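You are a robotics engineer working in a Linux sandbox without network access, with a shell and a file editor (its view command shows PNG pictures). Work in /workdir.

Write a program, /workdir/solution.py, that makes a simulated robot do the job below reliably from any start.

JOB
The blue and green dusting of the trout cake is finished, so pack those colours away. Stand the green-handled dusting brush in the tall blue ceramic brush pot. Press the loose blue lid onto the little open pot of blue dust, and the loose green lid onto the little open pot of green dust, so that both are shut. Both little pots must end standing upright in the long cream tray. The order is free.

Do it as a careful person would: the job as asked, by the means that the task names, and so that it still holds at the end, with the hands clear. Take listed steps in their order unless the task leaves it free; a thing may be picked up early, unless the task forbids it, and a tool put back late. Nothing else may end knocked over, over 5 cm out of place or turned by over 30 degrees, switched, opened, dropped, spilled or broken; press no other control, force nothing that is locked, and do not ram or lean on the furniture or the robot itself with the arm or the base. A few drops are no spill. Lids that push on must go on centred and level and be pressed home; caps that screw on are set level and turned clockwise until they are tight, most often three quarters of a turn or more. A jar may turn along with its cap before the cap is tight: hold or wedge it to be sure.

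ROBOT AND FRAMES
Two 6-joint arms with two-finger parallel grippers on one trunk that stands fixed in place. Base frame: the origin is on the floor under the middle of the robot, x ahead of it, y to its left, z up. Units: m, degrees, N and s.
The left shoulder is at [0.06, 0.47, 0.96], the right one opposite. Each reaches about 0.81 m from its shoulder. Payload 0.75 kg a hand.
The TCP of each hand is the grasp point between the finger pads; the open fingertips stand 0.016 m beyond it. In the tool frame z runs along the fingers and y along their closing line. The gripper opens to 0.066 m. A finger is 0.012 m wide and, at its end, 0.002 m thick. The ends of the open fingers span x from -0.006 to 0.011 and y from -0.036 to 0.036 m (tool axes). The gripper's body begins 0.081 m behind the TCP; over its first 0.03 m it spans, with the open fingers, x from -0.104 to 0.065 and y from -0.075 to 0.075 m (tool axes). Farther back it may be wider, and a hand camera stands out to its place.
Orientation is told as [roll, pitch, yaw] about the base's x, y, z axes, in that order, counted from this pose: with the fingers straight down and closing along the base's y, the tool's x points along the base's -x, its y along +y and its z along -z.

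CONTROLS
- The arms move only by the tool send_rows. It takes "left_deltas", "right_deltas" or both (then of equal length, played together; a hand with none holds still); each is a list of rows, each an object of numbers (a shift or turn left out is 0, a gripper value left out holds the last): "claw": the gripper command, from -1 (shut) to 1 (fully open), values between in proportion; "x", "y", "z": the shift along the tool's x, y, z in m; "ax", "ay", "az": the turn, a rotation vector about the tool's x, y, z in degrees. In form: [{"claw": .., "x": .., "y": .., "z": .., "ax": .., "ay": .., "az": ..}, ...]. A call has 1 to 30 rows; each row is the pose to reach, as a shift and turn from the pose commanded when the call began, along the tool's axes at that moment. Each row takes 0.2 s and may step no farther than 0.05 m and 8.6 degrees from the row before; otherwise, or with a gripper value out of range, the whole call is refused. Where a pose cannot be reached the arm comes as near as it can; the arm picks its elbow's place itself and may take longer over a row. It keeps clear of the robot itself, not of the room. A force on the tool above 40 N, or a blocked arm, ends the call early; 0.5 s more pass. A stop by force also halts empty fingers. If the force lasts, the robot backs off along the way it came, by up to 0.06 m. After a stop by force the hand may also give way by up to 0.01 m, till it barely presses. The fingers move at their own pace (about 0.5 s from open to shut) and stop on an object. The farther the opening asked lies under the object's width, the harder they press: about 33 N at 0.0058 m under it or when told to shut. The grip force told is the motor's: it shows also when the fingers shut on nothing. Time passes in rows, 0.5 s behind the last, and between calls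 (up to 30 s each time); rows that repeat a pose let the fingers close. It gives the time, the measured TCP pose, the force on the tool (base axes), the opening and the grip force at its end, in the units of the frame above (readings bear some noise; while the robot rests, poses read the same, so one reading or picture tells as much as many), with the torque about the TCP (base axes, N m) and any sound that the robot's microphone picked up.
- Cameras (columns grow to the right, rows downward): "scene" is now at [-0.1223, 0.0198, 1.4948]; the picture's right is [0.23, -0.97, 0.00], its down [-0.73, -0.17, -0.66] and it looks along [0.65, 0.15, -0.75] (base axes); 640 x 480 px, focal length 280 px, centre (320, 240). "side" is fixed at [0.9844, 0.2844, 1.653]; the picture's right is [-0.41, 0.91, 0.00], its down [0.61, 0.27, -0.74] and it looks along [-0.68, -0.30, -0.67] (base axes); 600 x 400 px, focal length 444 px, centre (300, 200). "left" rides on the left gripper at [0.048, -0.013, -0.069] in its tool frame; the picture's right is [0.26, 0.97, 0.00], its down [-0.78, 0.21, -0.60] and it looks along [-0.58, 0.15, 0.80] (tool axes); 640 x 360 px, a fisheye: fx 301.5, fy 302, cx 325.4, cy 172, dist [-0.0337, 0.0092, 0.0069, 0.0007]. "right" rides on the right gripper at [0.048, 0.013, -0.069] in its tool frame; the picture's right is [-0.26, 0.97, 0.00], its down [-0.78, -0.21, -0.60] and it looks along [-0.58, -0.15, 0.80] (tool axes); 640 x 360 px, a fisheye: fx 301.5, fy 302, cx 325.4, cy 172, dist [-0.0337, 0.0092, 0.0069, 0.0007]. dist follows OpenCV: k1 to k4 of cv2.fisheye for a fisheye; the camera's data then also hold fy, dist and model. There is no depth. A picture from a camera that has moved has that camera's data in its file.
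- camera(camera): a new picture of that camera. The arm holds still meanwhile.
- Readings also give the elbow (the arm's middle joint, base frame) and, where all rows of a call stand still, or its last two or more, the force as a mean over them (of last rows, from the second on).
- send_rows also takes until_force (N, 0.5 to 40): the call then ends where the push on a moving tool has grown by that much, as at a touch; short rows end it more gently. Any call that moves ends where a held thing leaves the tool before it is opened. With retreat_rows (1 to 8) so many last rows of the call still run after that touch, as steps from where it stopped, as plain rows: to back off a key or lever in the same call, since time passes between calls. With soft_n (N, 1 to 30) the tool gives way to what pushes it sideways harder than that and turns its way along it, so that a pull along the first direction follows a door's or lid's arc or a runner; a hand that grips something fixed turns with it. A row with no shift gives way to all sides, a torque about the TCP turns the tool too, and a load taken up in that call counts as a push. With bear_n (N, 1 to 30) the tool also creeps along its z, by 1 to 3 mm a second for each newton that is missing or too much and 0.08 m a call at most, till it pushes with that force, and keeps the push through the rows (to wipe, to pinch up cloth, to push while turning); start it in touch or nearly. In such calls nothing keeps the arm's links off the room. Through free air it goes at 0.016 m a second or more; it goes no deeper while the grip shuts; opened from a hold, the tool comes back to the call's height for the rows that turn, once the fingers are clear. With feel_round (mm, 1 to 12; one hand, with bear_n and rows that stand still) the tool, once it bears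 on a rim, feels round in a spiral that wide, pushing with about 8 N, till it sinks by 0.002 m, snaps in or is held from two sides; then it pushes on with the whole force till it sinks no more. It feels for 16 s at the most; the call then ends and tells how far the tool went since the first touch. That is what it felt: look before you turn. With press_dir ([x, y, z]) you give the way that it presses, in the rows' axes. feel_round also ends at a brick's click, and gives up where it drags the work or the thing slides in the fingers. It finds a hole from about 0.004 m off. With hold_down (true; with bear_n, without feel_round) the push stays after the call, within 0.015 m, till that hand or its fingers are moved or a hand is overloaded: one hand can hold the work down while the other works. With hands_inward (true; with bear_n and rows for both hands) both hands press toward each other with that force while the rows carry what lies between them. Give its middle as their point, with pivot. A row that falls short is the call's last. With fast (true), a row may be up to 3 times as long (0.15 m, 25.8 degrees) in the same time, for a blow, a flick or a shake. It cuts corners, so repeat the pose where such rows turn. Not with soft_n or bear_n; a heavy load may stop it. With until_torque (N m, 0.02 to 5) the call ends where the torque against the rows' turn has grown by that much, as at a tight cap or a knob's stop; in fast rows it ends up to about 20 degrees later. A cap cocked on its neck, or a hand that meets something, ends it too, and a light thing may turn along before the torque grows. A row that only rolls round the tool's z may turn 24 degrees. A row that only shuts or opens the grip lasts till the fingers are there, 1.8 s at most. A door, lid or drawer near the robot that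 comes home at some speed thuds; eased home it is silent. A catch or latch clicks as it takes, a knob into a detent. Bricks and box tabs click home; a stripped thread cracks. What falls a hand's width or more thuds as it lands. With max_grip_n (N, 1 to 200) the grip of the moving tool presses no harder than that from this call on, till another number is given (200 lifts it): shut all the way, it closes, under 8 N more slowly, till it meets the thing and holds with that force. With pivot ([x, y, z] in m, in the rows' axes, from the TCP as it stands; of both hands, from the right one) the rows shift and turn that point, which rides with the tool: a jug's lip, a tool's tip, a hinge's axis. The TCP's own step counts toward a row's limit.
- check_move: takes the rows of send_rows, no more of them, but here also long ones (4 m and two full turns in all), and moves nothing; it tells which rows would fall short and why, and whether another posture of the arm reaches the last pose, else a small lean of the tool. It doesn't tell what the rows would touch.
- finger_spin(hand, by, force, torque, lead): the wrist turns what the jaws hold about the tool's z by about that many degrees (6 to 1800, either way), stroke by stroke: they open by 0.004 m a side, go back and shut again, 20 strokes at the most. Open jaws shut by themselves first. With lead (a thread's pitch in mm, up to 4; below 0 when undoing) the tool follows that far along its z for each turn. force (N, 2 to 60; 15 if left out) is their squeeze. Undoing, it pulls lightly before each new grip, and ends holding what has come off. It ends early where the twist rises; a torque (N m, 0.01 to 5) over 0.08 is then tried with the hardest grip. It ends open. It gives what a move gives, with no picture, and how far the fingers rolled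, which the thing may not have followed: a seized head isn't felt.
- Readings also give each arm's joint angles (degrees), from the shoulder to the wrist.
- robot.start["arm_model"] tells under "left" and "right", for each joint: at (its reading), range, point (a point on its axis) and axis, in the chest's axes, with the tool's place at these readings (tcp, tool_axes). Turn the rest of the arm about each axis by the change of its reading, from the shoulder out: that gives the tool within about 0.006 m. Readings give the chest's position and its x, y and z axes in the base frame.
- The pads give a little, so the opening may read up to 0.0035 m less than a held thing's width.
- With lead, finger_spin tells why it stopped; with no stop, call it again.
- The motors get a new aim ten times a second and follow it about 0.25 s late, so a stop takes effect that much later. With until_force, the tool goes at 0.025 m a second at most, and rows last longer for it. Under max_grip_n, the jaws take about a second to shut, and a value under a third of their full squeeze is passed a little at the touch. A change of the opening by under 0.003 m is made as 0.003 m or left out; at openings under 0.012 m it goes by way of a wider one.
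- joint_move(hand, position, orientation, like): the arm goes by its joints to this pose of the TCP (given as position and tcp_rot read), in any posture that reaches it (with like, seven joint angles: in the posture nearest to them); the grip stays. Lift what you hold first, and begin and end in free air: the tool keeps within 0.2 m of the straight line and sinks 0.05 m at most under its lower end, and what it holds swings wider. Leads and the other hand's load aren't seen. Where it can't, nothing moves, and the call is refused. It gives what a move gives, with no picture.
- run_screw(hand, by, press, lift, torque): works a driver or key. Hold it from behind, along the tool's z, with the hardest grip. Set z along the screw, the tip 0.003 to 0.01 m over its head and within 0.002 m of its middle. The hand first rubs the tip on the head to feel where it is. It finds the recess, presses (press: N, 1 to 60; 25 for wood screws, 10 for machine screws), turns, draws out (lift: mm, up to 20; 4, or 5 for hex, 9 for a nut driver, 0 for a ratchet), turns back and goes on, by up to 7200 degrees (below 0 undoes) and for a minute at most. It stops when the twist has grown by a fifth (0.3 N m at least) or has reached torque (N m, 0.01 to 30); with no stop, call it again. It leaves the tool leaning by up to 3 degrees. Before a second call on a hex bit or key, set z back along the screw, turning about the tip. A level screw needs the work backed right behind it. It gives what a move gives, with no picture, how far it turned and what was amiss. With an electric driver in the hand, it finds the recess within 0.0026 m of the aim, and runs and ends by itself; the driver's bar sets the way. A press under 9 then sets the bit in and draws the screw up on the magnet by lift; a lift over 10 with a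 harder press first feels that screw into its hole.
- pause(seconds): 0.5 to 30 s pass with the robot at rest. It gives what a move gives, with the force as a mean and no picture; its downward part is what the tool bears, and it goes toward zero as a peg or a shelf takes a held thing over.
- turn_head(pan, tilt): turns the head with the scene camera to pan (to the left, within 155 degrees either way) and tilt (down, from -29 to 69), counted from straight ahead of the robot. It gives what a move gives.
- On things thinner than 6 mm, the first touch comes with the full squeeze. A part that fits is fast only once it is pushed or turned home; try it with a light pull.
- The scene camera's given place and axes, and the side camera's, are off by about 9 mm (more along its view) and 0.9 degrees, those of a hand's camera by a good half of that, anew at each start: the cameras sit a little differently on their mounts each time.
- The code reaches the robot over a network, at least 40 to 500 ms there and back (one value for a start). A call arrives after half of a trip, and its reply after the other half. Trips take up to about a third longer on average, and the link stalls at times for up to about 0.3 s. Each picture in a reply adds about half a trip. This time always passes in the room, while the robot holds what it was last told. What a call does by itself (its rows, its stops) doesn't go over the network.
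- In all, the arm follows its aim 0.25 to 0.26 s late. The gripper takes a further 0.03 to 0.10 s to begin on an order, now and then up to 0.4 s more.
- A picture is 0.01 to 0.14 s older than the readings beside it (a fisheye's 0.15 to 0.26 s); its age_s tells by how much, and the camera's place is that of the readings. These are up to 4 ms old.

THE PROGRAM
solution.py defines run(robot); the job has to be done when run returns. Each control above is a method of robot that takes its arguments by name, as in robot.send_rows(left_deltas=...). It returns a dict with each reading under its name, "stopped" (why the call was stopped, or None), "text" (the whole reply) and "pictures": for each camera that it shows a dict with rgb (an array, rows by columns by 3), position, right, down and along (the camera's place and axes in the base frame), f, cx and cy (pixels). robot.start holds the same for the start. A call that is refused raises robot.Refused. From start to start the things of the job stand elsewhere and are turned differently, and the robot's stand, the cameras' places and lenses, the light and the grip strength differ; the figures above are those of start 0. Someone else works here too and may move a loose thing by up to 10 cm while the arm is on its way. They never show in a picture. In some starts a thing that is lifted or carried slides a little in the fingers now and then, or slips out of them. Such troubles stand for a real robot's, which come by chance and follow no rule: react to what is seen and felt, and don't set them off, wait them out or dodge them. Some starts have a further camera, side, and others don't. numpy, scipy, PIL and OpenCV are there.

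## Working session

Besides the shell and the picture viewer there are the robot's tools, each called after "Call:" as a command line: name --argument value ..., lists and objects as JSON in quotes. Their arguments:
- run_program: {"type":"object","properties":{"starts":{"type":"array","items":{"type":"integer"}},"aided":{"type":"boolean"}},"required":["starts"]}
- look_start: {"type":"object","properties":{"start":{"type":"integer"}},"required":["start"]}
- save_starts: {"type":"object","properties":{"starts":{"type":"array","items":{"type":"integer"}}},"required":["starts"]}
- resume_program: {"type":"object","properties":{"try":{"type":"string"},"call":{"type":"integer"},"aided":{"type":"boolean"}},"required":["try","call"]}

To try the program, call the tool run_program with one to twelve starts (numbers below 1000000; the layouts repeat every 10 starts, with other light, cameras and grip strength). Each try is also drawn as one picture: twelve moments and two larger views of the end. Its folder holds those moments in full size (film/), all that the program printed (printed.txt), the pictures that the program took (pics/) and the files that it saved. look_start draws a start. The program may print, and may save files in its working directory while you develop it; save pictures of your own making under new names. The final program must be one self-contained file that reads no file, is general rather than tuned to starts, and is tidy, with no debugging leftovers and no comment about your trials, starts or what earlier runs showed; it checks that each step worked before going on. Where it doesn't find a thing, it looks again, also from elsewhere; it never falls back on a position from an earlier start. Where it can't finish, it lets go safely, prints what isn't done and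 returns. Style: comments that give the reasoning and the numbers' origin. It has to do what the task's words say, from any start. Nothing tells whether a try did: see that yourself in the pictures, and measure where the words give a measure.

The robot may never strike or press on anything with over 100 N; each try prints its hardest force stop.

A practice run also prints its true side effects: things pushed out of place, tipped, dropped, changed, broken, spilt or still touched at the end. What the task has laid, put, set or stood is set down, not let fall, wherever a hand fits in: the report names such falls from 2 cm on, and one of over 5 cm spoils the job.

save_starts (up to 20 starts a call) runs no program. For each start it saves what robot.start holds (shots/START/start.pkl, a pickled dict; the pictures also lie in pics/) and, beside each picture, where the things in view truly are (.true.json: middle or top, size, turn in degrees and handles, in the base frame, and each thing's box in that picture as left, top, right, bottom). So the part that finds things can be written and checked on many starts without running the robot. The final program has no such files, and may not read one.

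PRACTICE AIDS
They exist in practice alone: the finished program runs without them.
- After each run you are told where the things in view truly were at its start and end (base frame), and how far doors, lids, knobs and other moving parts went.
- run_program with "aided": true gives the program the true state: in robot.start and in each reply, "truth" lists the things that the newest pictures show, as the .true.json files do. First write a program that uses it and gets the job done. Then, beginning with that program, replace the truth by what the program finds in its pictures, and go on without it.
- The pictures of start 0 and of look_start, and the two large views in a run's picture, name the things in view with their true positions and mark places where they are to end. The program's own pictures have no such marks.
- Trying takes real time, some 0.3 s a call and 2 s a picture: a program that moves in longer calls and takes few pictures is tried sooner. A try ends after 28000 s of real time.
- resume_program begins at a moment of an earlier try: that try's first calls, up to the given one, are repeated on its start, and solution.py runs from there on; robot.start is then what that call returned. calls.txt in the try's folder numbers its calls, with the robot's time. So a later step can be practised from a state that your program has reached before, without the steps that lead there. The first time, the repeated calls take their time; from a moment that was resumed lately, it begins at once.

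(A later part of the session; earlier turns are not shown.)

```bash
cd /workdir && cat src/g_job.py
```

```text
# ---------------------------------------------------------------------------- the job

AJAR = 0.043        # 4.5 mm of play on each side of a lid
POT_GRIP = 0.019    # the fingertips' height over a shut pot's foot: the lid then lies well inside the pads
BRUSH_GRIP = 0.125  # from the handle's tip: where the brush balances, and still 30 mm over the jar's rim
BRUSH_AJAR = 0.034
TRIES = 3


class Packer(Bench):
    """The steps of the job. Each looks first, checks its result, and raises Trouble if that is wrong."""

    taken_from = None  # the pose in which the hand took what it holds
    held = None        # the foot of a held lid or pot, from the fingertips in tool axes
    width = None       # of the held thing
    brush_done = False

    # Choosing grasps

    def ease(self, tip, yaw, lean, ignored):
        """How good a pose is for an open hand: its clearance, up to an ample 10 mm; -1 if out of reach."""
        axes = hand_axes(yaw, lean)
        room = self.clearance([(tip, axes)], AJAR, ignored)[0]
        if room < -0.005 or self.arm.solve(tip + UP * 0.03 + heading(yaw) * 0.012, axes) is None:
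            return -1
        return min(room, 0.01)

    def plan_carry(self, source, targets, ignored, usual_yaw=None):
        """Choose a target, and axes at both ends that differ only in yaw, so that the load stays level.

        targets are pairs of a place and its merit. A pose counts 1 mm of clearance less
        for each 10 degrees of lean, and for each 20 degrees that it is turned from the usual.
        """
        def best_yaw(tip, lean, usual=None):
            usual, strictness = (self.arm.towards(tip), 5e-5) if usual is None else (usual, 2e-4)
            return max((self.ease(tip, usual + aside, lean, ignored) - strictness * abs(aside), usual + aside)
                       for aside in range(-70, 71, 10))

        plans = []
        for lean in range(10, 50, 3):
            start, start_yaw = best_yaw(source, lean, usual_yaw)
            for number, (target, merit) in enumerate(targets if start > -0.5 else []):
                end, end_yaw = best_yaw(target, lean)
                plans.append((start + end + merit - 1e-4 * lean, number, start_yaw, end_yaw, lean, start, end))
        if not plans or max(plans)[0] < -0.5:
            raise Trouble(f"the {self.arm.side} hand has no room or reach for {ignored[0]}")
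        _, number, start_yaw, end_yaw, lean, *_ = max(plans)
        print('plan', np.round(max(plans), 4).tolist(), mm(targets[number][0])) #dev
        return targets[number][0], hand_axes(start_yaw, lean), hand_axes(end_yaw, lean)

    # Taking and putting

    def take(self, thing, axes, height):
        """Grip a small thing with the fingertips at a height over its foot, and lift it a little."""
        arm = self.arm
        arm.grip(AJAR)
        self.travel(thing.foot + UP * (thing.height + 0.02), poised(axes))
        foot, _, share = thing.fit([arm.look()], thing.foot, 0.005, 0.0002)
        print('take', thing, mm(foot - thing.foot), round(share, 2), 'view', len(_LOG) - 1) #dev
        if share < 0.3 or apart(foot, thing.foot) > 0.0045:
            raise Trouble(f"{thing} is not where it was")
        (arm.descend if height else arm.touch_down)(thing.foot + UP * height, axes)
        say(arm, 'down', thing.foot) #dev
        self.close_on(thing, 2 * LID_RADIUS)
        foot, _, share = thing.fit([arm.look()], thing.foot, 0.005, 0.0002)
        self.held = (foot - arm.tip) @ arm.axes
        print('held', mm(self.held), round(share, 2), 'view', len(_LOG) - 1) #dev
        self.load = self.held + ring(8) * thing.radius @ arm.axes
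        thing.seen = False
        arm.move(arm.tip + UP * 0.015, arm.axes, 0.005)

    def close_on(self, thing, width):
        self.arm.grip(0)
        say(self.arm, 'grip', self.arm.tip) #dev
        self.taken_from, self.width = (self.arm.tip, self.arm.axes), width
        self.check_grip(thing)

    def check_grip(self, thing):
        # The pads give, so the opening reads up to 3.5 mm less than the thing's width.
        if abs(self.arm.opening + 0.002 - self.width) > 0.004:
            raise Trouble(f"{thing} is not between the fingers")

    def see_held(self, thing, views):
        """Measure anew how a small thing sits in the fingers, since it may slide."""
        arm = self.arm
        self.check_grip(thing)
        views = [arm.carried(view) for view in views]
        foot, axis, share = thing.fit(views, arm.tip + arm.axes @ self.held, 0.004, 0.0003, 0.05)
        self.held = (foot - arm.tip) @ arm.axes
        print('held', mm(self.held), axis.round(3), round(share, 2), 'view', views[0].n) #dev
        return share

    def let_go(self, away):
        self.arm.grip(self.width + 0.01)
        self.taken_from, self.load = None, np.zeros((0, 3))
        self.arm.move(self.arm.tip + away, self.arm.axes, 0.006)

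    def recover(self):
        """After trouble: put back what the hand still holds, and get clear."""
        arm = self.arm
        try:
            if self.taken_from and arm.opening > 0.003:
                tip, axes = self.taken_from
                if np.linalg.norm(arm.tip - tip) > 0.005:
                    self.travel(tip + UP * 0.02, axes)
                    arm.descend(tip, axes)
                self.let_go(UP * 0.02)
        except Trouble as trouble:
            print(f"While putting back: {trouble}.")
            arm.grip(AJAR)
        self.taken_from, self.load = None, np.zeros((0, 3))
        arm.follow(arm.swing(arm.joints, arm.raised(arm.joints, max(self.top + 0.15 - arm.tip[2], 0)), 0.01), False)
        arm.set_aim()
        arm.grip(OPEN)

    # Lids

    def behind_lid(self, view):
        """The picture without the part that the held lid covers."""
        view = copy.copy(view)
        view.clear = view.clear.copy()
        rim = self.arm.tip + self.arm.axes @ self.held + ring(24) * (LID_RADIUS + 0.0012)
        pixels = view.project(np.r_[rim, rim + UP * LID_HEIGHT])
        cv2.fillConvexPoly(view.clear, cv2.convexHull(np.round(pixels).astype(np.int32)), 0)
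        return view

    def shut(self, colour):
        arm, lid, pot = self.arm, self.lids[colour], self.pots[colour]
        arm.grip(OPEN)
        self.locate(pot)
        self.locate(lid)
        # The trout lies along the middle of its board, so there fingers that close that way stay off its fins.
        facing, along, _ = arm.towards(lid.foot), *abs((lid.foot - self.board.top) @ self.board.axes[:, :2])
        usual_yaw = facing + wrapped(self.board.yaw + 90 - facing, 180) if along < 0.13 else None
        _, at_lid, at_pot = self.plan_carry(lid.foot + UP * 0.01, [(pot.foot + UP * SHUT_LID, 0)], [lid], usual_yaw)
        self.take(lid, at_lid, 0)
        arm.snapped = False
        nudges = np.r_[np.zeros((3, 3)), ring(4) * 0.0012] @ turn(UP, 180 - arm.towards(pot.foot))
        if not any(self.seat(lid, pot, at_pot, nudge) for nudge in nudges):
            raise Trouble(f"{lid} would not drop over the rim")
        self.press()
        self.let_go(UP * 0.025)
        if not arm.snapped:
            raise Trouble(f"{lid} did not snap home")
        pot.become("shut pot")

    def seat(self, lid, pot, axes, nudge):
        """Lower the lid. Tells whether it dropped over the rim, as it does within 1.3 mm of the middle."""
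        arm = self.arm
        # The lid hides what lies straight ahead of the camera, so look past it on both sides.
        views, past = [], []
        for side in (1, -1) if (arm.tip - pot.foot) @ axes[:, 1] > 0 else (-1, 1):
            aside = at_height(axes @ [-0.008, 0.045 * side, -0.036], 0.04)
            self.travel(self.clear_over(pot.foot + aside, axes, 0.006), axes)
            views.append(arm.look())
            past.append(self.behind_lid(views[-1]))
        self.see_held(lid, views)
        if not self.sight(pot, past, pot.foot):
            raise Trouble(f"{pot} is not where it was")
        self.travel(pot.foot + UP * 0.046 - axes @ self.held + nudge, poised(axes))
        foot, _, share = pot.fit([self.behind_lid(arm.look())], pot.foot, 0.003, 0.0002)
        print('over', mm((foot - pot.foot) @ turn(UP, arm.towards(foot))), round(share, 2), 'view', len(_LOG) - 1) #dev
        if share < 0.35:
            raise Trouble(f"{pot} is not where it was")
        seated = pot.foot + UP * SHUT_LID - axes @ self.held
        arm.descend(seated + nudge, axes, 0.0002)
        say(arm, 'seat', seated); tsay(arm, pot.colour) #dev
        arm.push(arm.joints, 4)
        say(arm, f'push rise {mm(arm.tip[2] - self.taken_from[0][2])}', seated); tsay(arm, pot.colour) #dev
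        self.check_grip(lid)
        # The hand rose by the pot's height if the lid lies on the rim, by 2.4 mm less if it has dropped.
        rise = arm.tip[2] - self.taken_from[0][2] + self.on_surface(lid.foot)[2] - self.on_surface(pot.foot)[2]
        if rise < POT_HEIGHT - 0.0012 or arm.snapped:
            return True
        arm.move(arm.tip + UP * 0.012, axes, 0.005)
        return False

    def press(self):
        """Press ever harder, up to a little over the 25 N that a push fit may take, until it snaps."""
        joints = self.arm.joints.copy()
        for newtons in (8, 14, 20, 25, 30):
            if not self.arm.snapped:
                self.arm.push(joints, newtons)
                say(self.arm, f'press {newtons}', self.arm.true_pose(joints)[0]) #dev
        self.arm.push(joints, 2)

    # Into the tray

    def tray_places(self, pot):
        """A few well-spread places for the fingertips, with the room round the pot as their merit."""
        places = square_grid(np.zeros(3), 0.1, 0.004).reshape(-1, 3) @ self.tray.axes.T
        places = at_height(self.tray.top, self.top + TRAY_FLOOR + POT_GRIP) + places
        rooms = np.minimum(-self.tray.beside(places) - 0.007, self.board.beside(places) - 0.005) - LID_RADIUS
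        places, rooms = places[rooms > 0.002], rooms[rooms > 0.002].clip(0, 0.015)
        other, = (other for other in self.pots.values() if other is not pot)
        if self.in_tray(other):
            rooms = np.minimum(rooms, apart(places, other.foot) - 2 * LID_RADIUS - 0.005)
        elif len(places):
            # Leave as good a place for the other pot, with a gap for a finger between them.
            gaps = apart(places[:, None], places) - 2 * LID_RADIUS - 0.012
            rooms = np.minimum(rooms, np.minimum(gaps, rooms).max(1))
        merits, chosen = 2 * rooms - 0.05 * apart(places, self.arm.shoulder), []
        for number in np.argsort(-merits):
            if rooms[number] > 0 and all(apart(places[number], place) > 0.018 for place, _ in chosen):
                chosen.append((places[number], merits[number]))
        return chosen[:8]

    def in_tray(self, pot):
        return self.tray and pot.seen and self.tray.beside(pot.foot) < -POT_RADIUS and pot.foot[2] < self.tray.top[2]

    def inspect_tray(self):
        """Look where the tray is now, and whether the pots that stood in it still do."""
        stowed = [pot for pot in self.pots.values() if self.in_tray(pot)]
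        views = self.locate_tray()
        for pot in stowed:
            if self.spot_small(pot, views, pot.foot, 0.008)[1] < 0.35:
                self.locate(pot)

    def stow(self, colour):
        arm, pot = self.arm, self.pots[colour]
        arm.grip(OPEN)
        self.inspect_tray()
        self.locate(pot)
        if self.in_tray(pot):
            return
        place, at_pot, at_tray = self.plan_carry(pot.foot + UP * POT_GRIP, self.tray_places(pot), [pot])
        self.take(pot, at_pot, POT_GRIP)
        pot.foot = place - UP * POT_GRIP
        self.travel(pot.foot + UP * 0.025 - at_tray @ self.held, poised(at_tray))
        self.check_grip(pot)
        arm.look() #dev
        arm.touch_down(pot.foot - at_tray @ self.held, at_tray)
        say(arm, 'set', pot.foot - at_tray @ self.held); tsay(arm, pot.colour) #dev
        self.let_go(UP * 0.025)
        arm.grip(OPEN)
        self.locate(pot)
        if not self.in_tray(pot):
            raise Trouble(f"{pot} is not in the tray")

    # The brush

    def locate_brush(self, views):
        near = self.jar.top
        for half in (0.1, 0.2, 0.35):
            end, yaw, score = find_brush(views, at_height(near, self.top + HANDLE_HEIGHT), 0.4, [self.board, self.jar])
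            print('brush', mm(end), yaw, round(score, 2)) #dev
            if score > 0.4:
                near = end + heading(yaw) * BRUSH_LENGTH / 2
            views = self.overview(at_height(near, self.top), half)
            end, yaw, score = find_brush(views, at_height(near, self.top + HANDLE_HEIGHT), 0.22, [self.board, self.jar])
            print('brush', mm(end), yaw, round(score, 2), 'view', views[0].n) #dev
            if score > 0.6:
                return end, yaw
        raise Trouble("the brush was not found")

    def plan_brush(self, grip, bristles):
        """Axes for the grasp, and the hand's poses over the jar and in it, counted from the jar's rim.

        The fingers lean towards the handle's tip, and the other way once the brush stands, so the
        hand needs to lie level at neither end. The brush goes in slanting, as it will come to rest.
        """
        arm, plans = self.arm, []
        for way, lean, slant, yaw in itertools.product((1, -1), (22, 30, 38), (12, 20), range(0, 360, 15)):
            grasp, standing = hand_axes(bristles + 90 + 90 * way, way * lean), hand_axes(yaw, way * (lean + slant - 90))
            shaft = standing @ grasp.T @ heading(bristles)
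            over = UP * 0.015 + shaft * BRUSH_GRIP
            inside = UP * (JAR_FLOOR - JAR_HEIGHT) + shaft * BRUSH_GRIP - at_height(shaft, 0) * JAR_HEIGHT / 2
            poses = [(grip + UP * 0.02, grasp), (self.jar.top + over, standing), (self.jar.top + inside, standing)]
            joints = [arm.solve(*pose) for pose in poses]
            if all(angles is not None for angles in joints):
                room = self.clearance(poses, 0.02).clip(None, 0.015).sum()
                plans.append((room + 0.005 * way - 0.002 * abs(joints[1] - joints[0]).max() - 3e-4 * abs(lean - 30),
                              grasp, standing, over, inside))
        if not plans:
            raise Trouble(f"the {arm.side} arm can't reach from the brush to its pot")
        return max(plans, key=lambda plan: plan[0])[1:]

    def brush_in_jar(self, views):
        """Whether a green streak shows in the jar's mouth."""
        grid = square_grid(self.jar.top, 0.06, 0.001)
        areas = []
        for view in views:
            green = ndimage.white_tophat(tint(sample(view.log, view.project(grid)), "green"), 21)
            areas.append(((green > 0.15) & view.sees(grid) & (self.jar.beside(grid) < 0)).sum())
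        print('in jar', areas, 'view', views[0].n) #dev
        return sorted(areas)[-2] > 40

    def stand_brush(self):
        arm = self.arm
        arm.grip(OPEN)
        views = self.locate_jar()
        self.brush_up = self.brush_done = self.brush_in_jar(views)
        if self.brush_done:
            return
        end, bristles = self.locate_brush(views + self.survey_views)
        grip = at_height(end, self.top) + heading(bristles) * BRUSH_GRIP
        grasp, standing, over, inside = self.plan_brush(grip, bristles)
        arm.grip(BRUSH_AJAR)
        self.travel(grip + UP * 0.03, grasp)
        arm.look() #dev
        arm.touch_down(grip, grasp)
        say(arm, 'down', grip) #dev
        self.close_on("the brush", 0.009)
        self.load = (end + heading(bristles) * np.linspace(0, BRUSH_LENGTH, 12)[:, None] - arm.tip) @ arm.axes
        arm.move(grip + UP * 0.02, grasp, 0.005)
        self.check_grip("the brush")
        arm.look(); bsay(arm) #dev
        self.travel(self.jar.top + over, standing)
        self.check_grip("the brush")
        arm.look(); headshot(arm); bsay(arm) #dev
        arm.move(self.jar.top + inside, standing, 0.008, learn=False)
        say(arm, 'in', self.jar.top + inside); bsay(arm) #dev
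        self.width = 0.03
        self.let_go(-standing[:, 2] * 0.06)
        self.brush_up = True
        self.brush_done = self.brush_in_jar(self.locate_jar())
        if not self.brush_done:
            raise Trouble("the brush is not in its pot")

    # The whole job

    def to_do(self):
        """The steps that are left, by name, with their arguments."""
        steps = {}
        for colour in ("green", "blue"):
            if self.pots[colour].kind == "open pot":
                steps[f"shut the {colour} pot and put it in the tray"] = self.shut, colour
            elif not self.in_tray(self.pots[colour]):
                steps[f"put the {colour} pot in the tray"] = self.stow, colour
        if not self.brush_done:  # last, since the standing brush would be in the way
            steps["stand the brush in its pot"] = self.stand_brush,
        return steps

    def attempt(self, step, *arguments):
        print('==', step.__name__, *arguments, self.arm.reply['time']) #dev
        try:
            step(*arguments)
        except Trouble as trouble:
            print(f"Trouble: {trouble}.")
            self.recover()

    def work(self):
        """Try each step up to TRIES times. Someone may move things, so the last act is a look at the tray."""
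        tries, inspected = collections.Counter(), False
        while True:
            steps = [(name, step) for name, step in self.to_do().items() if tries[name] < TRIES]
            if not steps and inspected:
                return
            name, step = steps[0] if steps else ("inspect", (self.inspect_tray,))
            tries[name] += 1
            inspected = not steps
            self.attempt(*step)


def park(arm):
    """Draw the hand back over its shoulder, out of the head's view and clear of the bench."""
    arm.set_aim()
    arm.move(arm.shoulder + [0.24, 0, 0.2], hand_axes(0, 0), 0.035)


def glance(robot):
    """Roughly where the little pots and the brush pot are, from the head's camera."""
    views = []
    for pan in (0, 35, -35):
        robot.turn_head(pan=pan, tilt=45)
        picture = robot.camera(camera="scene")["pictures"]["scene"]
        views.append(View(picture))
        _LOG.append(dict(tag='head', side='scene', pic=picture)) #dev
    reach = square_grid(np.array([0.0, 0.0, TOP_GUESS]), 1.1, 0.006).reshape(-1, 3)
    reach = reach[abs(reach[:, 0] - 0.53) < 0.3]
    jar, q = search(jar_scores, views, None, reach)
    print('head jar', mm(jar), round(q, 2)) #dev
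    reach = reach[apart(reach, jar) > 0.12] + UP * BOARD_HEIGHT
    blue, q = search(pot_scores, views, "blue", reach)
    print('head blue', mm(blue), round(q, 2)) #dev
    green, q = search(pot_scores, views, "green", reach[apart(reach, blue) < 0.2])
    print('head green', mm(green), round(q, 2)) #dev
    robot.turn_head(pan=float(bearing(blue + jar)), tilt=45)
    return (blue + green) / 2, jar


def run(robot):
    arms = [Arm(robot, side) for side in ("left", "right")]
    for arm in arms:
        park(arm)
    spot, jar = glance(robot)
    arm = min(arms, key=lambda arm: apart(spot, arm.shoulder))
    packer = Packer(arm, spot, jar)
    packer.work()
    packer.travel(arm.shoulder + [0.24, 0, 0.2], hand_axes(0, 0))
    left = list(packer.to_do())
    print("Not done: " + "; ".join(left) + "." if left else "Both pots are shut and in the tray; the brush is in its pot.")
```

```bash
cd /workdir && cat src/f_bench.py && cat dev.py
```

```text
# ---------------------------------------------------------------------------- what one arm knows of the bench

# Poses round the little pots from which the arm is calibrated: m ahead, left and over the
# worktop, then yaw and lean. They differ in every joint, so that each offset shows.
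SURVEY = [(-0.20, 0.00, 0.26, 0, 0), (-0.26, 0.05, 0.28, -10, -8), (-0.16, 0.10, 0.22, -30, 10),
          (-0.13, 0.06, 0.19, -20, 22), (-0.16, 0.00, 0.19, 0, 30), (-0.13, -0.07, 0.19, 25, 22),
          (-0.18, -0.12, 0.22, 35, 5), (-0.26, -0.06, 0.19, 10, 20), (-0.17, 0.00, 0.19, 0, 0)]


def hand_points(opening):
    """Points on the two tapering fingers and on the hand's body, from the fingertips in tool axes."""
    fingers = [(x, side * (opening / 2 + y), -back) for back in np.arange(0, 0.05, 0.006) for side in (-1, 1)
               for x, y in ((-0.009 - 0.36 * back, 0.002), (-0.004, 0.002 + 0.3 * back),
                            (0.001 + 0.2 * back, 0.002 + 0.44 * back), (0.001 + 0.2 * back, 0))]
    body = [(x, y, z) for x in np.linspace(-0.11, 0.0585, 6) for y in np.linspace(-0.075, 0.075, 7)
            for z in (-0.097, -0.127)]
    return np.array(fingers + body)


class Small:
    """A lid or a little pot: how it looks, and where its foot was last seen."""

    def __init__(self, colour, kind, foot):
        self.colour, self.foot, self.seen = colour, foot, False
        self.become(kind)

    def become(self, kind):
        self.kind = kind
        self.scores, self.outline, self.radius, self.height = {
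            "lid": (lid_scores, LID_OUTLINE, LID_RADIUS, LID_HEIGHT),
            "open pot": (pot_scores, POT_OUTLINE, POT_RADIUS, POT_HEIGHT),
            "shut pot": (shut_pot_scores, SHUT_POT_OUTLINE, LID_RADIUS, SHUT_LID + LID_HEIGHT)}[kind]

    def fit(self, views, *start):
        return fit_outline(views, self.outline, self.colour, *start)

    def __str__(self):
        return f"the {self.colour} {self.kind}"


class Bench:
    """Where things are, as one arm's own camera sees them; and ways among them."""

    def __init__(self, arm, spot, jar):
        self.arm = arm
        self.top = TOP_GUESS
        self.board = self.tray = None
        self.brush_up = False
        self.jar = Block(at_height(jar, self.top + JAR_HEIGHT), radius=JAR_RADIUS)
        self.lids = {colour: Small(colour, "lid", spot) for colour in BLUENESS}
        self.pots = {colour: Small(colour, "open pot", spot) for colour in BLUENESS}
        self.load = np.zeros((0, 3))  # points on what the hand holds, like hand_points
        self.survey(spot)

    def survey(self, spot):
        """Calibrate the arm and get a first idea of where everything is."""
        arm, ahead = self.arm, self.arm.towards(spot)
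        fingers, views = [], []
        for *place, yaw, lean in SURVEY:
            self.visit(at_height(spot, self.top) + turn(UP, ahead) @ place, ahead + yaw, lean, lean)
            if not views:
                for opening in (0.02, 0.045, OPEN):
                    arm.grip(opening)
                    fingers.append(arm.look())
            views.append(arm.look())
        views += self.overview(self.jar.top, 0.15) + self.overview((self.jar.top + spot) / 2, 0.1)
        calibrate_mount(arm, fingers + views[2::2])
        for view in views:
            mask_fingers(arm, view)
        self.top = calibrate_joints(arm, views)
        print('top', self.top, arm.side, np.degrees(arm.offsets).round(1), arm.mount.round(1)) #dev
        self.survey_views = views
        self.find_board(views, spot)
        self.sight_jar(views, 0.1)
        self.sight_tray(views, spot, 0.25)
        for thing in [*self.pots.values(), *self.lids.values()]:
            foot, score = self.spot_small(thing, views, spot, 0.2)
            if score > 0.35:
                thing.foot, thing.seen = foot, True

    # Room to move

    def blocks(self, ignored=()):
        blocks = [Block(UP * self.top, size=(4, 4)), self.jar]
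        if self.brush_up:
            blocks.append(Block(at_height(self.jar.top, self.top + BRUSH_LENGTH), radius=0.08))
        if self.board:
            # The trout's body lies along the middle of its board and is 0.08 m high.
            blocks += [self.board, Block(self.board.top + UP * 0.08, self.board.yaw, (0.18, 0), 0.06)]
        if self.tray:
            for axis, size in ((0, (0, TRAY_SIZE[1])), (1, (TRAY_SIZE[0], 0))):
                wall = self.tray.axes[:, axis] * (self.tray.half[axis] - 0.003)
                blocks += [Block(self.tray.top + side * wall, self.tray.yaw, size, 0.003) for side in (-1, 1)]
        return blocks + [Block(thing.foot + UP * thing.height, radius=thing.radius)
                         for thing in [*self.pots.values(), *self.lids.values()] if thing.seen and thing not in ignored]

    def clearance(self, poses, opening=None, ignored=()):
        """The least distance from the hand and its load to anything else, at each (tip, axes)."""
        own = np.r_[hand_points(opening or self.arm.opening), self.load]
        points = np.array([tip + own @ axes.T for tip, axes, *_ in poses])
        return np.min([block.distance(points) for block in self.blocks(ignored)], axis=(0, 2))

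    def on_surface(self, points):
        """The points, set on the board, the tray's floor or the worktop."""
        z = self.top + (TRAY_FLOOR * (self.tray.beside(points) < 0) if self.tray else 0)
        z = np.where(self.board.beside(points) < 0, self.board.top[2], z)
        return points * [1, 1, 0] + UP * z[..., None]

    def travel(self, tip, axes):
        """Go to a pose by the lowest way that is clear, so that what slips has not far to fall."""
        arm = self.arm
        goal = arm.solve(tip, axes)
        if goal is None:
            raise Trouble(f"{np.round(tip, 3)} is out of the {arm.side} arm's reach")
        rooms = self.clearance([(arm.tip, arm.axes), (tip, axes)])
        low, high = sorted([arm.tip[2], tip[2]])
        for z in np.r_[low, high + np.arange(0, 0.2, 0.015)]:
            over_start, over_goal = arm.raised(arm.joints, max(z - arm.tip[2], 0)), arm.raised(goal, max(z - tip[2], 0))
            path = arm.swing(over_start, over_goal, 0.015)
            if self.clearance([arm.true_pose(joints) for joints in path]).min() > min(0.01, *rooms - 0.001):
                break
        stops = [arm.joints, over_start, over_goal, goal]
        arm.follow([joints for a, b in zip(stops, stops[1:]) if (a != b).any() for joints in arm.swing(a, b, 0.025)], True)

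    def clear_over(self, tip, axes, room):
        """The lowest place over tip where the hand has that much room."""
        while self.clearance([(tip, axes)])[0] < room:
            tip = tip + UP * 0.005
        return tip

    def visit(self, tip, yaw, lean, most_lean):
        """Go near a pose for a look: as high as the things below need, as leaning and near as the reach needs."""
        for _ in range(100):
            axes = hand_axes(yaw, lean)
            tip = self.clear_over(tip, axes, 0.02)
            if self.arm.solve(tip, axes) is not None:
                break
            if lean < most_lean:
                lean += 2
            else:
                tip = tip + heading(self.arm.towards(tip)) * 0.01 * np.sign(0.17 - apart(tip, self.arm.shoulder))
        self.travel(tip, axes)

    # Looking

    def overview(self, spot, half):
        """Pictures from above of all within half of a spot; the fingers hide another part in each."""
        views = []
        for side in (-1, 0, 1):
            yaw = self.arm.towards(spot) + 25 * side
            self.visit(spot + turn(UP, yaw) @ [-0.1 - half / 2, -half / 2 * side, 0.12 + half / 2], yaw, 0, 10)
            views.append(self.arm.look())
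        return views

    def close_ups(self, spot):
        """Three pictures from near by and far round, since the lamp glares in one direction."""
        views = []
        for aside in (-25, 5, 35):
            yaw = self.arm.towards(spot) + aside
            self.visit(spot - heading(yaw) * 0.05 + UP * 0.075, yaw, 12, 36)
            views.append(self.arm.look())
        return views

    def find_board(self, views, spot):
        """Coarsely, since its far edges may seem to lie a centimetre off. The spot lies on it."""
        grid = square_grid(at_height(spot, self.top + BOARD_HEIGHT), 0.56, 0.008)
        self.board, score = find_rectangle(views, grid, BOARD_SIZE, allowed=apart(grid, spot) < 0.33)
        print('board', mm(self.board.top), self.board.yaw, round(score, 2)) #dev
        if score < 0.15:
            raise Trouble("the cake board was not found")
        self.follow_board(views, spot)

    def follow_board(self, views, near):
        """Its turntable turns at the lightest touch, about a point 0.05 m from its middle."""
        grid = square_grid(at_height((near + self.board.top) / 2, self.board.top[2]), 0.27, 0.003)
        board, score = find_rectangle(views, grid, BOARD_SIZE, yaws=self.board.yaw + np.arange(-12, 13, 1.5),
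                                      allowed=apart(grid, self.board.top) < 0.016)
        print('board', mm(board.top), board.yaw, round(score, 2)) #dev
        if score > 0.12:
            self.board = board

    def spot_small(self, thing, views, near, half):
        grid = self.on_surface(square_grid(near, half, 0.002).reshape(-1, 3))
        free = self.jar.beside(grid) > 0.01
        for pot in self.pots.values():
            if pot.seen and pot is not thing:
                free &= apart(grid, pot.foot) > 0.02
        foot, score = search(thing.scores, views, thing.colour, grid[free])
        print('  spot', thing, half, mm(foot), round(score, 2)) #dev
        return foot, score

    def sight(self, thing, views, near):
        """Find a small thing near a place in close pictures. Tells whether it is there."""
        foot, score = self.spot_small(thing, views, near, 0.03)
        foot, _, share = thing.fit(views, foot, 0.008, 0.002)
        print('  fit', thing, mm(foot), round(share, 2), 'view', views[0].n) #dev
        if score > 0.35 and share > 0.55:
            thing.foot, thing.seen = foot, True
            return True
        return False

    def locate(self, thing):
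        """Look closely where a small thing was last seen; if it is gone, search ever wider."""
        near = thing.foot
        for half in (0, 0.15, 0.3):
            if half:
                near, _ = self.spot_small(thing, self.overview(thing.foot, half), thing.foot, half)
            if self.sight(thing, self.close_ups(near), near):
                return
            thing.seen = False
        raise Trouble(f"{thing} was not found")

    def sight_tray(self, views, near, half):
        grid = square_grid(at_height(near, self.top + TRAY_HEIGHT), half + 0.12, 0.003)
        tray, score = find_rectangle(views, grid, TRAY_SIZE, True, [self.board, self.jar])
        print('tray', mm(tray.top), tray.yaw, round(score, 2), 'view', views[0].n) #dev
        if score > 0.2:
            self.tray = tray
        return score > 0.2

    def locate_tray(self):
        near = self.tray.top if self.tray else self.pots["blue"].foot
        for half in (0.12, 0.2, 0.3):
            views = self.overview(near, half)
            self.follow_board(views, near)
            if self.sight_tray(views, near, half):
                return views
        raise Trouble("the tray was not found")

    def sight_jar(self, views, half):
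        foot, _ = search(jar_scores, views, None, square_grid(at_height(self.jar.top, self.top), half, 0.005))
        foot, score = search(jar_scores, views, None, square_grid(foot, 0.008, 0.001))
        print('jar', mm(foot), round(score, 2), 'view', views[0].n) #dev
        if score > 0.3:
            self.jar = Block(foot + UP * JAR_HEIGHT, radius=JAR_RADIUS)
        return score > 0.3

    def locate_jar(self):
        """Returns the pictures that show it."""
        for half in (0.15, 0.35):
            views = self.overview(self.jar.top - UP * JAR_HEIGHT / 2, half)
            if self.sight_jar(views, half):
                return views
        raise Trouble("the brush pot was not found")



# ---- dev only
import pickle as _pk
_LOG=[]; TAG=['']
_look=Arm.look
def _look2(s):
    o=s.robot.camera(camera=s.side); pic=o['pictures'][s.side]
    class P:
        def camera(_,camera): return o
    r=s.robot; s.robot=P(); v=_look(s); s.robot=r
    import sys; f=sys._getframe(1)
    _LOG.append(dict(tag=TAG[0] or f.f_back.f_code.co_name+'.'+f.f_code.co_name,side=s.side,pic=pic,joints=s.joints,opening=s.opening,offsets=s.offsets.copy(),mount=s.mount.copy(),truth=o.get('truth'),time=s.reply['time'])); v.n=len(_LOG)-1; v.truth=things(o) if o.get('truth') else None
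    return v
Arm.look=_look2
def things(o):
    T={}
    for t in o['truth'] if isinstance(o['truth'],list) else o['truth']['things']: T[t['name']+('_top' if 'top' in t else '')]=t
    return T
def extra(o): return [l for l in o['text'].split('\n') if not l.startswith(('time:','left','right','chest','head'))]
def mm(x): return (np.asarray(x)*1e3).round(1).tolist()
def say(a,t,ref=0): print(t,'t',a.reply['time'],mm((a.tip-ref)@turn(UP,a.towards(a.tip))),'D',np.degrees(a.aim-a.joints).round(1).tolist(),'F',a.force.round(0).tolist(),'w',a.opening,a.reply[a.side+'_finger_force'],*extra(a.reply))
def tsay(a,c):
    if not a.reply.get('truth'): return
    T=things(a.reply); l=T.get(c+' pot lid',{}); p=T.get(c+' dust pot',{})
    if l and p: print('     TRUE lid-pot',mm((np.array(l['centre'])-p['centre'])@turn(UP,a.towards(a.tip))),l.get('tilt'),'pot',p.get('centre'),p.get('tilt'),T.get('wooden turntable',{}).get('now'))
def bsay(a):
    print('     q',np.degrees(a.joints).round())
    if not a.reply.get('truth'): return
    T=things(a.reply); print('     TRUE',T.get('dusting brush'),T.get('brush pot',{}).get('centre'))
def headshot(a):
    o=a.robot.camera(camera='scene'); _LOG.append(dict(tag='head',side='scene',pic=o['pictures']['scene'],truth=o.get('truth')))
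_out=open('dev.txt','w'); _print=print
def print(*a):
    _print(*a,file=_out,flush=True)
    if str(a[0])[:1].isupper(): _print(*a)
_run=run
def run(robot):
    try: _run(robot)
    finally: _pk.dump((_LOG,{k:v for k,v in robot.start.items() if k!='pictures'}),open('log.pkl','wb'))
```

```bash
cd /workdir && cat src/c_calib.py src/d_small.py src/e_big.py
```

```text
# ---------------------------------------------------------------------------- calibration

# The three straight edges in a finger's outline, measured in the hand cameras' pictures: from, to
# (mm in the tool frame, y counted from half the opening), samples, and the side where the room is.
FINGER_EDGES = [((-2.36, 0.0, 16.3), (-22.65, 5.64, -40.0), 24, 1),
                ((-2.36, 0.0, 16.3), (7.54, 0.0, 16.25), 6, -1),
                ((7.54, 1.93, 16.25), (13.78, 15.65, -15.0), 16, -1)]


def finger_outline(opening):
    """Points on both fingers' edges, points a little farther along, and the room's side."""
    points, ahead, sides = [], [], []
    for finger in (-1, 1):
        for start, end, count, side in FINGER_EDGES:
            start, end = ((np.array(p) / 1000 + [0, opening / 2, 0]) * [1, finger, 1] for p in (start, end))
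            along = unit(end - start)
            points.append(np.linspace(start + along * 0.002, end - along * 0.002, count))
            ahead.append(points[-1] + along * 0.0005)
            sides.append(np.full(count, -side * finger))
    return np.concatenate(points), np.concatenate(ahead), np.concatenate(sides)


def finger_pixels(arm, view, mount):
    """The fingers' outline in a picture, with normals that point into the room."""
    points, ahead, sides = finger_outline(view.opening)
    view.axes, view.place = arm.camera_on_tool(mount)
    pixels = view.project(points)
    return pixels, unit(view.project(ahead) - pixels)[:, ::-1] * [1, -1] * sides[:, None]


def mask_fingers(arm, view):
    """Mark the wedge that each finger hides, and the corners outside the lens's circle."""
    height, width = view.clear.shape
    view.clear[:] = 1
    for outline in finger_pixels(arm, view, arm.mount)[0].reshape(2, -1, 2):
        pad, end, back = np.split(outline, np.cumsum([edge[2] for edge in FINGER_EDGES[:2]]))
        side = -width if back[-1, 0] < end[0, 0] else 2 * width
        foot = pad[-1] + unit(pad[-1] - pad[0]) * height
        # The knuckle stands out by up to 25 px over the end of the finger's back.
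        wedge = np.r_[[foot], pad[::-1], end, back, [back[-1] - [0, 25], [side, back[-1, 1] - 25], [side, foot[1]]]]
        cv2.fillPoly(view.clear, [np.round(wedge).astype(np.int32)], 0)
    rows, columns = np.ogrid[:height, :width]
    view.clear[np.hypot(columns - view.middle[0], rows - view.middle[1]) > 318] = 0
    view.clear = cv2.erode(view.clear, np.ones((7, 7), np.uint8))


def calibrate_mount(arm, views):
    """Find how the camera sits on the hand from where it sees the fingers."""
    greys = [np.exp(view.log).mean(2) for view in views]
    span = np.arange(-21, 21.1, 1.5) / 1000  # the mount is off by some 5 mm, most along the view
    shifts = np.stack(np.meshgrid(span, span, span), -1).reshape(-1, 3)
    # In the mean of the pictures of the open hand, the room is evenly light and the fingers stay dark.
    mean = cv2.GaussianBlur(np.mean([grey for view, grey in zip(views, greys) if view.opening > 0.06], 0), (0, 0), 2)
    _, normals = finger_pixels(arm, views[-1], np.zeros(6))
    pixels = views[-1].project(finger_outline(views[-1].opening)[0] - shifts[:, None])
    contrast = (sample(mean, pixels + 3 * normals) - sample(mean, pixels - 3 * normals)).sum(1)
    mount = np.r_[shifts[contrast.argmax()] * 1000, 0, 0, 0]

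    def misses(mount, found):
        out = [mount / [5, 5, 5, 0.4, 0.4, 0.4]]
        for view, (edges, rise) in zip(views, found):
            pixels, normals = finger_pixels(arm, view, mount)
            out.append(tamed(((pixels - edges) * normals).sum(1)[rise > 25] / (reach / 5)))
        return np.concatenate(out)

    for reach in (12, 8, 4, 2):
        found = [rising_edges(grey, *finger_pixels(arm, view, mount), reach) for view, grey in zip(views, greys)]
        mount = least_squares(misses, mount, args=(found,), max_nfev=12).x
    arm.mount = mount


def matched_rays(views):
    """Features that two pictures share: the pictures' numbers and the rays in each camera."""
    sift = cv2.SIFT_create(1500, contrastThreshold=0.012)
    features, pairs, rays = [], [], []
    for number, view in enumerate(views):
        keys, looks = sift.detectAndCompute(cv2.cvtColor(view.rgb, cv2.COLOR_RGB2GRAY), view.clear.astype(np.uint8))
        if len(keys) < 10:
            continue
        looks = np.sqrt(looks / looks.sum(1, keepdims=True))
        own = view.own_rays(np.array([key.pt for key in keys]) - 0.25)  # SIFT's upsampling adds 0.25 px
        for other, other_looks, other_rays in features:
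            unlike = 1 - looks @ other_looks.T
            best, two = unlike.argmin(1), np.partition(unlike, 1, axis=1)
            sure = (two[:, 0] < 0.6 * two[:, 1]) & (unlike.argmin(0)[best] == np.arange(len(best)))
            pairs += [(number, other)] * sure.sum()
            rays += list(zip(own[sure], other_rays[best[sure]]))
        features.append((number, looks, own))
    return np.array(pairs), np.array(rays)


def crossings(cameras, rays, focal):
    """How far (px) pairs of rays miss each other; the height where they meet, and its error per px."""
    a, b = np.einsum("npij,npj->pni", cameras[..., :3], rays)
    base, normal = cameras[:, 1, :, 3] - cameras[:, 0, :, 3], np.cross(a, b)
    across_a, across_b = np.cross(base, a), np.cross(base, b)
    miss = (across_a * b).sum(1) / np.sqrt((across_a ** 2 + across_b ** 2).sum(1) + 1e-12)
    sine = np.linalg.norm(normal, axis=1) + 1e-9
    depth = (across_b * normal).sum(1) / sine ** 2
    return np.array([miss * focal, cameras[:, 0, 2, 3] + depth * a[:, 2], abs(depth) / sine / focal + 1e-6])


# Sigmas of the six joints' errors and of the hand's two tilts: the lasting part, and the play from
# pose to pose. The waist's offset only turns the whole scene, so each arm keeps to what it saw itself.
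OFFSET_SIGMAS = np.radians([0, 0.7, 0.7, 3, 3, 3, 0.2, 0.2])
PLAY_SIGMAS = np.radians([0.04, 0.06, 0.06, 0.1, 0.1, 0.1, 0, 0])


def calibrate_joints(arm, views):
    """Find the joints' offsets, and return the worktop's height.

    With the right offsets the rays to a feature meet, and the worktop's speckles lie level.
    """
    pairs, rays = matched_rays(views)
    if len(pairs) < 100:
        raise Trouble("the hand's pictures have too little in common to calibrate the arm")
    count, focal = len(views), views[0].focal[0]
    # From the unknowns (in sigmas; the last one is the worktop's height) to each picture's eight errors.
    spread = np.c_[np.tile(np.diag(OFFSET_SIGMAS), (count, 1)), np.diag(np.tile(PLAY_SIGMAS, count)),
                   np.zeros(8 * count)].reshape(count, 8, -1)

    def cameras(errors):
        poses = []
        for view, arm.offsets in zip(views, errors):
            arm.locate(view)
            poses.append(np.c_[view.axes, view.place])
        return np.array(poses)[pairs]

    x = np.zeros(spread.shape[2])
    prior = np.diag(np.r_[np.ones(len(x) - 1), 1e-6])
    for sigma in (20, 10, 5, 3, 2, 1, 0.7, 0.6, 0.5, 0.4, 0.4, 0.4):  # px; Gauss-Newton, ever stricter on outliers
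        base = cameras(spread @ x)
        miss, height, error = now = crossings(base, rays, focal)
        slopes = np.zeros((2, len(pairs), count, 8))
        for joint in range(8):
            nudged = cameras(spread @ x + 1e-6 * np.eye(8)[joint])
            for end in (0, 1):
                mixed = base.copy()
                mixed[:, end] = nudged[:, end]
                slopes[:, np.arange(len(pairs)), pairs[:, end], joint] = (crossings(mixed, rays, focal) - now)[:2] / 1e-6
        slopes = slopes.reshape(2, len(pairs), -1) @ spread.reshape(8 * count, -1)
        slopes[1, :, -1] = -1
        on_top = (abs(miss) < 1.5) & (error < 0.01) & (abs(height - TOP_GUESS) < 0.04) & (sigma < 1)
        if sigma == 0.7:
            if on_top.sum() < 20:
                raise Trouble("the worktop was not found in the hand's pictures")
            counts, levels = np.histogram(height[on_top], 20)
            x[-1] = levels[counts.argmax():][:2].mean()
        on_top &= abs(height - x[-1]) < 0.008 * sigma + error
        misses = np.r_[miss, ((height - x[-1]) / error)[on_top]] / sigma
        slopes = np.r_[slopes[0], (slopes[1] / error[:, None])[on_top]] / sigma
        weighted = slopes.T / (1 + misses ** 2 / 4) ** 2
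        x -= np.linalg.solve(weighted @ slopes + prior, weighted @ misses + prior @ x)
    cameras(spread @ x)
    arm.offsets = OFFSET_SIGMAS * x[:8]
    return x[-1]

# ---------------------------------------------------------------------------- lids and little pots

BOARD_HEIGHT = 0.048                     # the cake board's top, on its turntable, over the worktop
LID_RADIUS, LID_HEIGHT = 0.017, 0.0052
DISC_RADIUS, DISC_HEIGHT = 0.0119, 0.0025  # the coloured disc in the clear lid
POT_RADIUS, POT_HEIGHT = 0.0155, 0.0285
DUST_HEIGHT = 0.011
SHUT_LID = 0.0248                        # a shut lid's lower edge over the pot's foot
BLUENESS = {"blue": 1, "green": -1}      # the green is an olive, so it lacks blue; board and cake do not


def tint(log, colour):
    return BLUENESS[colour] * (log[..., 2] - log[..., 1])


def lid_scores(view, colour, feet):
    """How well (0 to 1) a lid's disc over each foot point is set off from its rim, in shade and in tint."""
    spokes, centres = ring(16), feet + UP * DISC_HEIGHT
    inner, outer = (sample(view.log, view.project(centres[..., None, :] + spokes * (DISC_RADIUS + d)))
                    for d in (-0.0016, 0.0016))
    shade = np.clip((outer - inner).mean(-1) / 0.12, -1, 1).mean(-1)
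    hue = np.clip(tint(inner - outer, colour) / 0.07, -1, 1).mean(-1)
    return np.minimum(shade, hue).clip(0) * view.sees(centres)


def pot_scores(view, colour, feet):
    """How much (0 to 1) dark dust of this colour stands out over each foot point."""
    dust = np.r_[ring(6) * 0.008, [[0, 0, 0]], ring(4) * 0.007 - UP * 0.007] + UP * DUST_HEIGHT
    inside = sample(view.log, view.project(feet[..., None, :] + dust))
    around = np.median(sample(view.log, view.project(feet[..., None, :] + ring(8) * 0.026 + UP * 0.008)), -2)
    dark = np.clip((around.mean(-1)[..., None] - inside.mean(-1) - 0.3) / 0.6, 0, 1).mean(-1)
    hue = np.clip(tint(inside, colour) / 0.3, -1, 1).mean(-1)
    return np.sqrt(dark * hue.clip(0)) * view.sees(feet + UP * DUST_HEIGHT)


def shut_pot_scores(view, colour, feet):
    return (pot_scores(view, colour, feet) + lid_scores(view, colour, feet + UP * SHUT_LID)) / 2


def search(scores, views, colour, grid):
    """The best of these places, and its score in the better views: glare or a finger spoils some."""
    grid = grid.reshape(-1, 3)
    total = np.sort([scores(view, colour, grid) for view in views], axis=0)[len(views) // 3:][-3:].mean(0)
    return grid[total.argmax()], total.max()


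def arc(radius, height, first, last, count):
    return np.c_[np.full(count, radius), np.full(count, height), np.linspace(first, last, count)]


# Edges where a round thing is darker than what lies outside it, measured in close-ups:
# rows of radius, height over its foot, and degrees round from the side that faces the camera.
LID_OUTLINE = np.r_[arc(DISC_RADIUS, 0.00176, -85, 85, 18), arc(DISC_RADIUS, 0.00334, 95, 265, 18),
                    arc(0.01626, 0.00035, -80, 80, 16), arc(0.01626, 0.00464, 100, 260, 16)]
POT_OUTLINE = np.r_[np.linspace([0.01355, 0.004, -90], [0.01397, 0.018, -90], 10),
                    np.linspace([0.01355, 0.004, 90], [0.01397, 0.018, 90], 10), arc(0.0134, 0.0002, -55, 55, 14),
                    arc(0.01207, 0.00147, -45, 45, 12), arc(POT_RADIUS, 0.02785, 90, 270, 16)]
SHUT_POT_OUTLINE = np.r_[POT_OUTLINE[POT_OUTLINE[:, 1] < 0.015], LID_OUTLINE + [0, SHUT_LID, 0]]


def outline_points(view, outline, foot, axes=np.eye(3), wider=0.0):
    camera, angle, radius = (view.place - foot) @ axes, np.radians(outline[:, 2]), outline[:, 0] + wider
    # From near by, the flanks lie less than a quarter turn round.
    angle += np.radians(bearing(camera)) - np.sin(angle) * np.arcsin(POT_RADIUS / max(apart(camera, 0), 0.025))
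    return foot + np.c_[radius * np.cos(angle), radius * np.sin(angle), outline[:, 1]] @ axes.T


def outline_pixels(view, outline, foot, axes=np.eye(3)):
    pixels = view.project(outline_points(view, outline, foot, axes))
    return pixels, unit(view.project(outline_points(view, outline, foot, axes, 0.0005)) - pixels)


def fit_outline(views, outline, colour, foot, leeway=0.005, height=0.0007, tilt=0.001):
    """Fit a round thing near foot to its edges. Returns foot, axis and the share of edges that agree.

    leeway is how far to search sideways; height (m) and tilt (radians) are the sigmas of those.
    """
    greys = [view.log.mean(2) - tint(view.log, colour) for view in views]  # tint tells it from its shadow
    rises = np.arange(-round(2000 * height), round(2000 * height) + 1) / 1000
    shifts = (square_grid(np.zeros(3), leeway, 0.0007)[..., None, :] + rises[:, None] * UP).reshape(-1, 1, 3)
    contrast = 0
    for view, grey in zip(views, greys):
        _, normals = outline_pixels(view, outline, foot)
        pixels = view.project(outline_points(view, outline, foot) + shifts)
        rise = sample(grey, pixels + 1.5 * normals) - sample(grey, pixels - 1.5 * normals)
        contrast += (np.arcsinh(rise / 0.05) * sample(view.clear, pixels, cv2.BORDER_CONSTANT)).sum(1)

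    def pose(x):
        return foot + x[:3] / 1000, Rot.from_rotvec([x[3], x[4], 0]).as_matrix()

    def off_edge(x, found):
        return np.concatenate([((view.project(outline_points(view, outline, *pose(x))) - edges) * normals).sum(1)[good]
                               for view, (edges, normals, good) in zip(views, found)])

    def misses(x, found, sigma):
        # Neighbouring points share their errors, so each counts for a third.
        return np.r_[tamed(off_edge(x, found) / sigma) / 3, x / [20, 20, height * 1000, tilt, tilt]]

    x = np.r_[shifts[contrast.argmax(), 0] * 1000, 0, 0]
    for reach in (2, 1.5):
        found, in_sight = [], 0
        for view, grey in zip(views, greys):
            pixels, normals = outline_pixels(view, outline, *pose(x))
            edges, rise = rising_edges(grey, pixels, normals, reach)
            seen = view.sees(outline_points(view, outline, *pose(x)))
            found.append((edges, normals, seen & (rise > 0.04)))
            in_sight += seen.sum()
        x = least_squares(misses, x, args=(found, reach / 2.5), x_scale=[1, 1, 1, 0.05, 0.05], max_nfev=15).x
    return pose(x)[0], pose(x)[1][:, 2], (abs(off_edge(x, found)) < 1).sum() / max(in_sight, 30)



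# ---------------------------------------------------------------------------- board, tray, brush and its pot

# Lengths, widths and heights (m) of the things, as measured.
BOARD_SIZE = (0.508, 0.378)
TRAY_SIZE, TRAY_HEIGHT, TRAY_FLOOR = (0.215, 0.115), 0.014, 0.003
JAR_RADIUS, JAR_HEIGHT, JAR_FLOOR = 0.035, 0.105, 0.009  # "jar" is the tall brush pot
BRUSH_LENGTH, HANDLE_LENGTH, HANDLE_HEIGHT = 0.205, 0.125, 0.005


class Block:
    """A level rectangle, grown by radius, that fills the room from the worktop up to its top."""

    def __init__(self, top, yaw=0.0, size=(0.0, 0.0), radius=0.0):
        self.top, self.yaw, self.half, self.radius = top, yaw, np.array(size) / 2, radius
        self.axes = turn(UP, yaw)

    def beside(self, points):
        """How far outside its outline points lie, seen from above; negative inside."""
        out = abs((points - self.top) @ self.axes[:, :2]) - self.half
        return np.linalg.norm(out.clip(0), axis=-1) + out.max(-1).clip(None, 0) - self.radius

    def distance(self, points):
        beside, above = self.beside(points), points[..., 2] - self.top[2]
        return np.hypot(beside.clip(0), above.clip(0)) + np.maximum(beside, above).clip(None, 0)

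    def hides(self, view, points):
        rays = view.place - points
        rays = rays * (self.top[2] - points[..., 2:]) / rays[..., 2:]
        return np.any([self.beside(points + rays * share) < 0.006 for share in np.linspace(0, 1, 5)], axis=0)


def level_map(feature, views, grid, blocks=()):
    """The mean of a feature over the views that see each grid point; and whether any does."""
    total, count = 0, 0
    for view in views:
        seen = view.sees(grid)
        for block in blocks:
            seen &= ~block.hides(view, grid)
        seen = ndimage.binary_erosion(seen, iterations=2)
        if seen.any():
            total = total + feature(sample(view.log, view.project(grid)), seen) * seen[..., None]
            count = count + seen[..., None]
    if not np.any(count):
        raise Trouble("no picture shows the place")
    return np.dstack([total / np.maximum(count, 1), count > 0]).astype(np.float32)


def best_match(field, grid, stamp, reach, yaws, allowed=True):
    """Slide and turn a stamp (a function of its own x and y) over a map: best middle, yaw and score."""
    offsets = square_grid(np.zeros(3), reach, grid[1, 0, 0] - grid[0, 0, 0])
    field = np.pad(field, [(len(offsets) // 2,) * 2] * 2 + [(0, 0)])

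    def match(yaw):
        scores = cv2.matchTemplate(field, stamp(offsets @ turn(UP, yaw)).astype(np.float32), cv2.TM_CCORR)
        scores = scores * allowed
        return scores.max(), yaw, scores.argmax()

    _, rough, _ = max(map(match, yaws))
    score, yaw, cell = max(map(match, rough + np.linspace(-0.75, 0.75, 7) * (yaws[1] - yaws[0])))
    return grid.reshape(-1, 3)[cell], yaw, score


def find_rectangle(views, grid, size, walled=False, blocks=(), yaws=np.arange(0, 180, 2), allowed=True):
    """A pale rectangle on the beige worktop, at the grid's height, and how well (0 to 1) it shows."""
    shape, step = Block(np.zeros(3), size=size), grid[1, 0, 0] - grid[0, 0, 0]

    def edges_paleness_grooves(log, seen):
        blue = cv2.GaussianBlur(log[..., 2], (0, 0), 0.6)
        slope = np.dstack(np.gradient(blue))
        slope /= np.maximum(np.linalg.norm(slope, axis=2, keepdims=True), 0.06 if walled else 0.15)
        pale = (blue - np.percentile(blue[seen], 40)) / 0.25 - 0.4  # most of what is seen is worktop
        groove = ndimage.black_tophat(log.mean(2), 5) / 0.08 - 0.3
        return np.dstack([slope, pale.clip(0, 1), groove.clip(0, 1)])

    def stamp(points):
        # Hidden parts don't count; parts in sight that lack their edge count against. The tray is
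        # told from a paper's corner by being pale inside only, and by the shade on its walls.
        beside = shape.beside(points)
        bands = np.clip(1 - abs(beside) / step, 0, 1), beside < -0.02, abs(beside - 0.015) < 0.007, abs(beside) < 0.014
        line, inside, outside, wall = (band / band.sum() for band in bands)
        return np.dstack([unit(-np.dstack(np.gradient(beside))) * line[..., None], walled * (0.6 * inside - outside),
                          walled * 2 * wall, -0.1 * line - walled * (0.6 * inside + 0.5 * line)])

    field = level_map(edges_paleness_grooves, views, grid, blocks)
    middle, yaw, score = best_match(field, grid, stamp, np.hypot(*size) / 2 + 0.022, yaws, allowed)
    return Block(middle, yaw, size), score


def jar_scores(view, _, feet):
    """How much (0 to 1) the upper half of a cylinder over each foot point is bluer than what is round it.

    Both flanks and the far rim must show. Differences are used, since a colour cast can turn its blue grey.
    """
    away = unit((feet - view.place) * [1, 1, 0])[..., None, None, :]
    angles = np.radians([[-100] * 4, [-45, -15, 15, 45], [100] * 4])[..., None]
    flank = [0.06, 0.075, 0.09, 0.1]
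    middles = feet[..., None, None, :] + UP * np.array([flank, [JAR_HEIGHT - 0.001] * 4, flank])[..., None]
    spokes = JAR_RADIUS * (away * np.cos(angles) + np.cross(UP, away) * np.sin(angles))
    core, inside, outside = (sample(view.log, view.project(middles + spokes * share)) for share in (0.3, 0.84, 1.12))
    edge = np.clip((inside - outside) @ [-1, 0, 1] / 0.3, 0, 1).mean(-1).min(-1)
    hue = np.clip(tint(core - outside, "blue") / 0.08, 0, 1).mean((-1, -2))  # the trout is teal, not blue
    return edge * hue * view.sees(feet + UP * 0.08)


def find_brush(views, centre, half, blocks=()):
    """The lying brush: its handle's tip, the heading of its bristles, and how well (0 to 1) it shows."""
    step = 0.002

    def ridges(log, _):
        # Top hats keep only what is thinner than 25 and 45 mm: the green handle, the brown bristles.
        green = ndimage.white_tophat(log[..., 1] - (log[..., 0] + log[..., 2]) / 2, 13)
        dark = ndimage.black_tophat(log[..., 1], 23)
        return np.dstack([np.clip(green / 0.15 - 0.3, 0, 1), np.clip(dark / 0.4 - 0.4, 0, 1)])

    def stamp(points):
        along, across = points[..., 0] + BRUSH_LENGTH / 2, abs(points[..., 1])

        def patch(first, last, width):
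            inside = (along > first) & (along < last) & (across < width / 2)
            return inside / inside.sum()

        green = 0.7 * patch(0, HANDLE_LENGTH, 0.006) - 0.2 * patch(HANDLE_LENGTH, 0.16, 0.006)
        return np.dstack([green, 0.3 * patch(0.178, 0.203, 0.014), 0 * along])

    grid = square_grid(centre, half, step)
    middle, yaw, score = best_match(level_map(ridges, views, grid, blocks), grid, stamp,
                                    BRUSH_LENGTH / 2 + step, np.arange(0, 360, 4))
    return middle - heading(yaw) * BRUSH_LENGTH / 2, yaw, score
```

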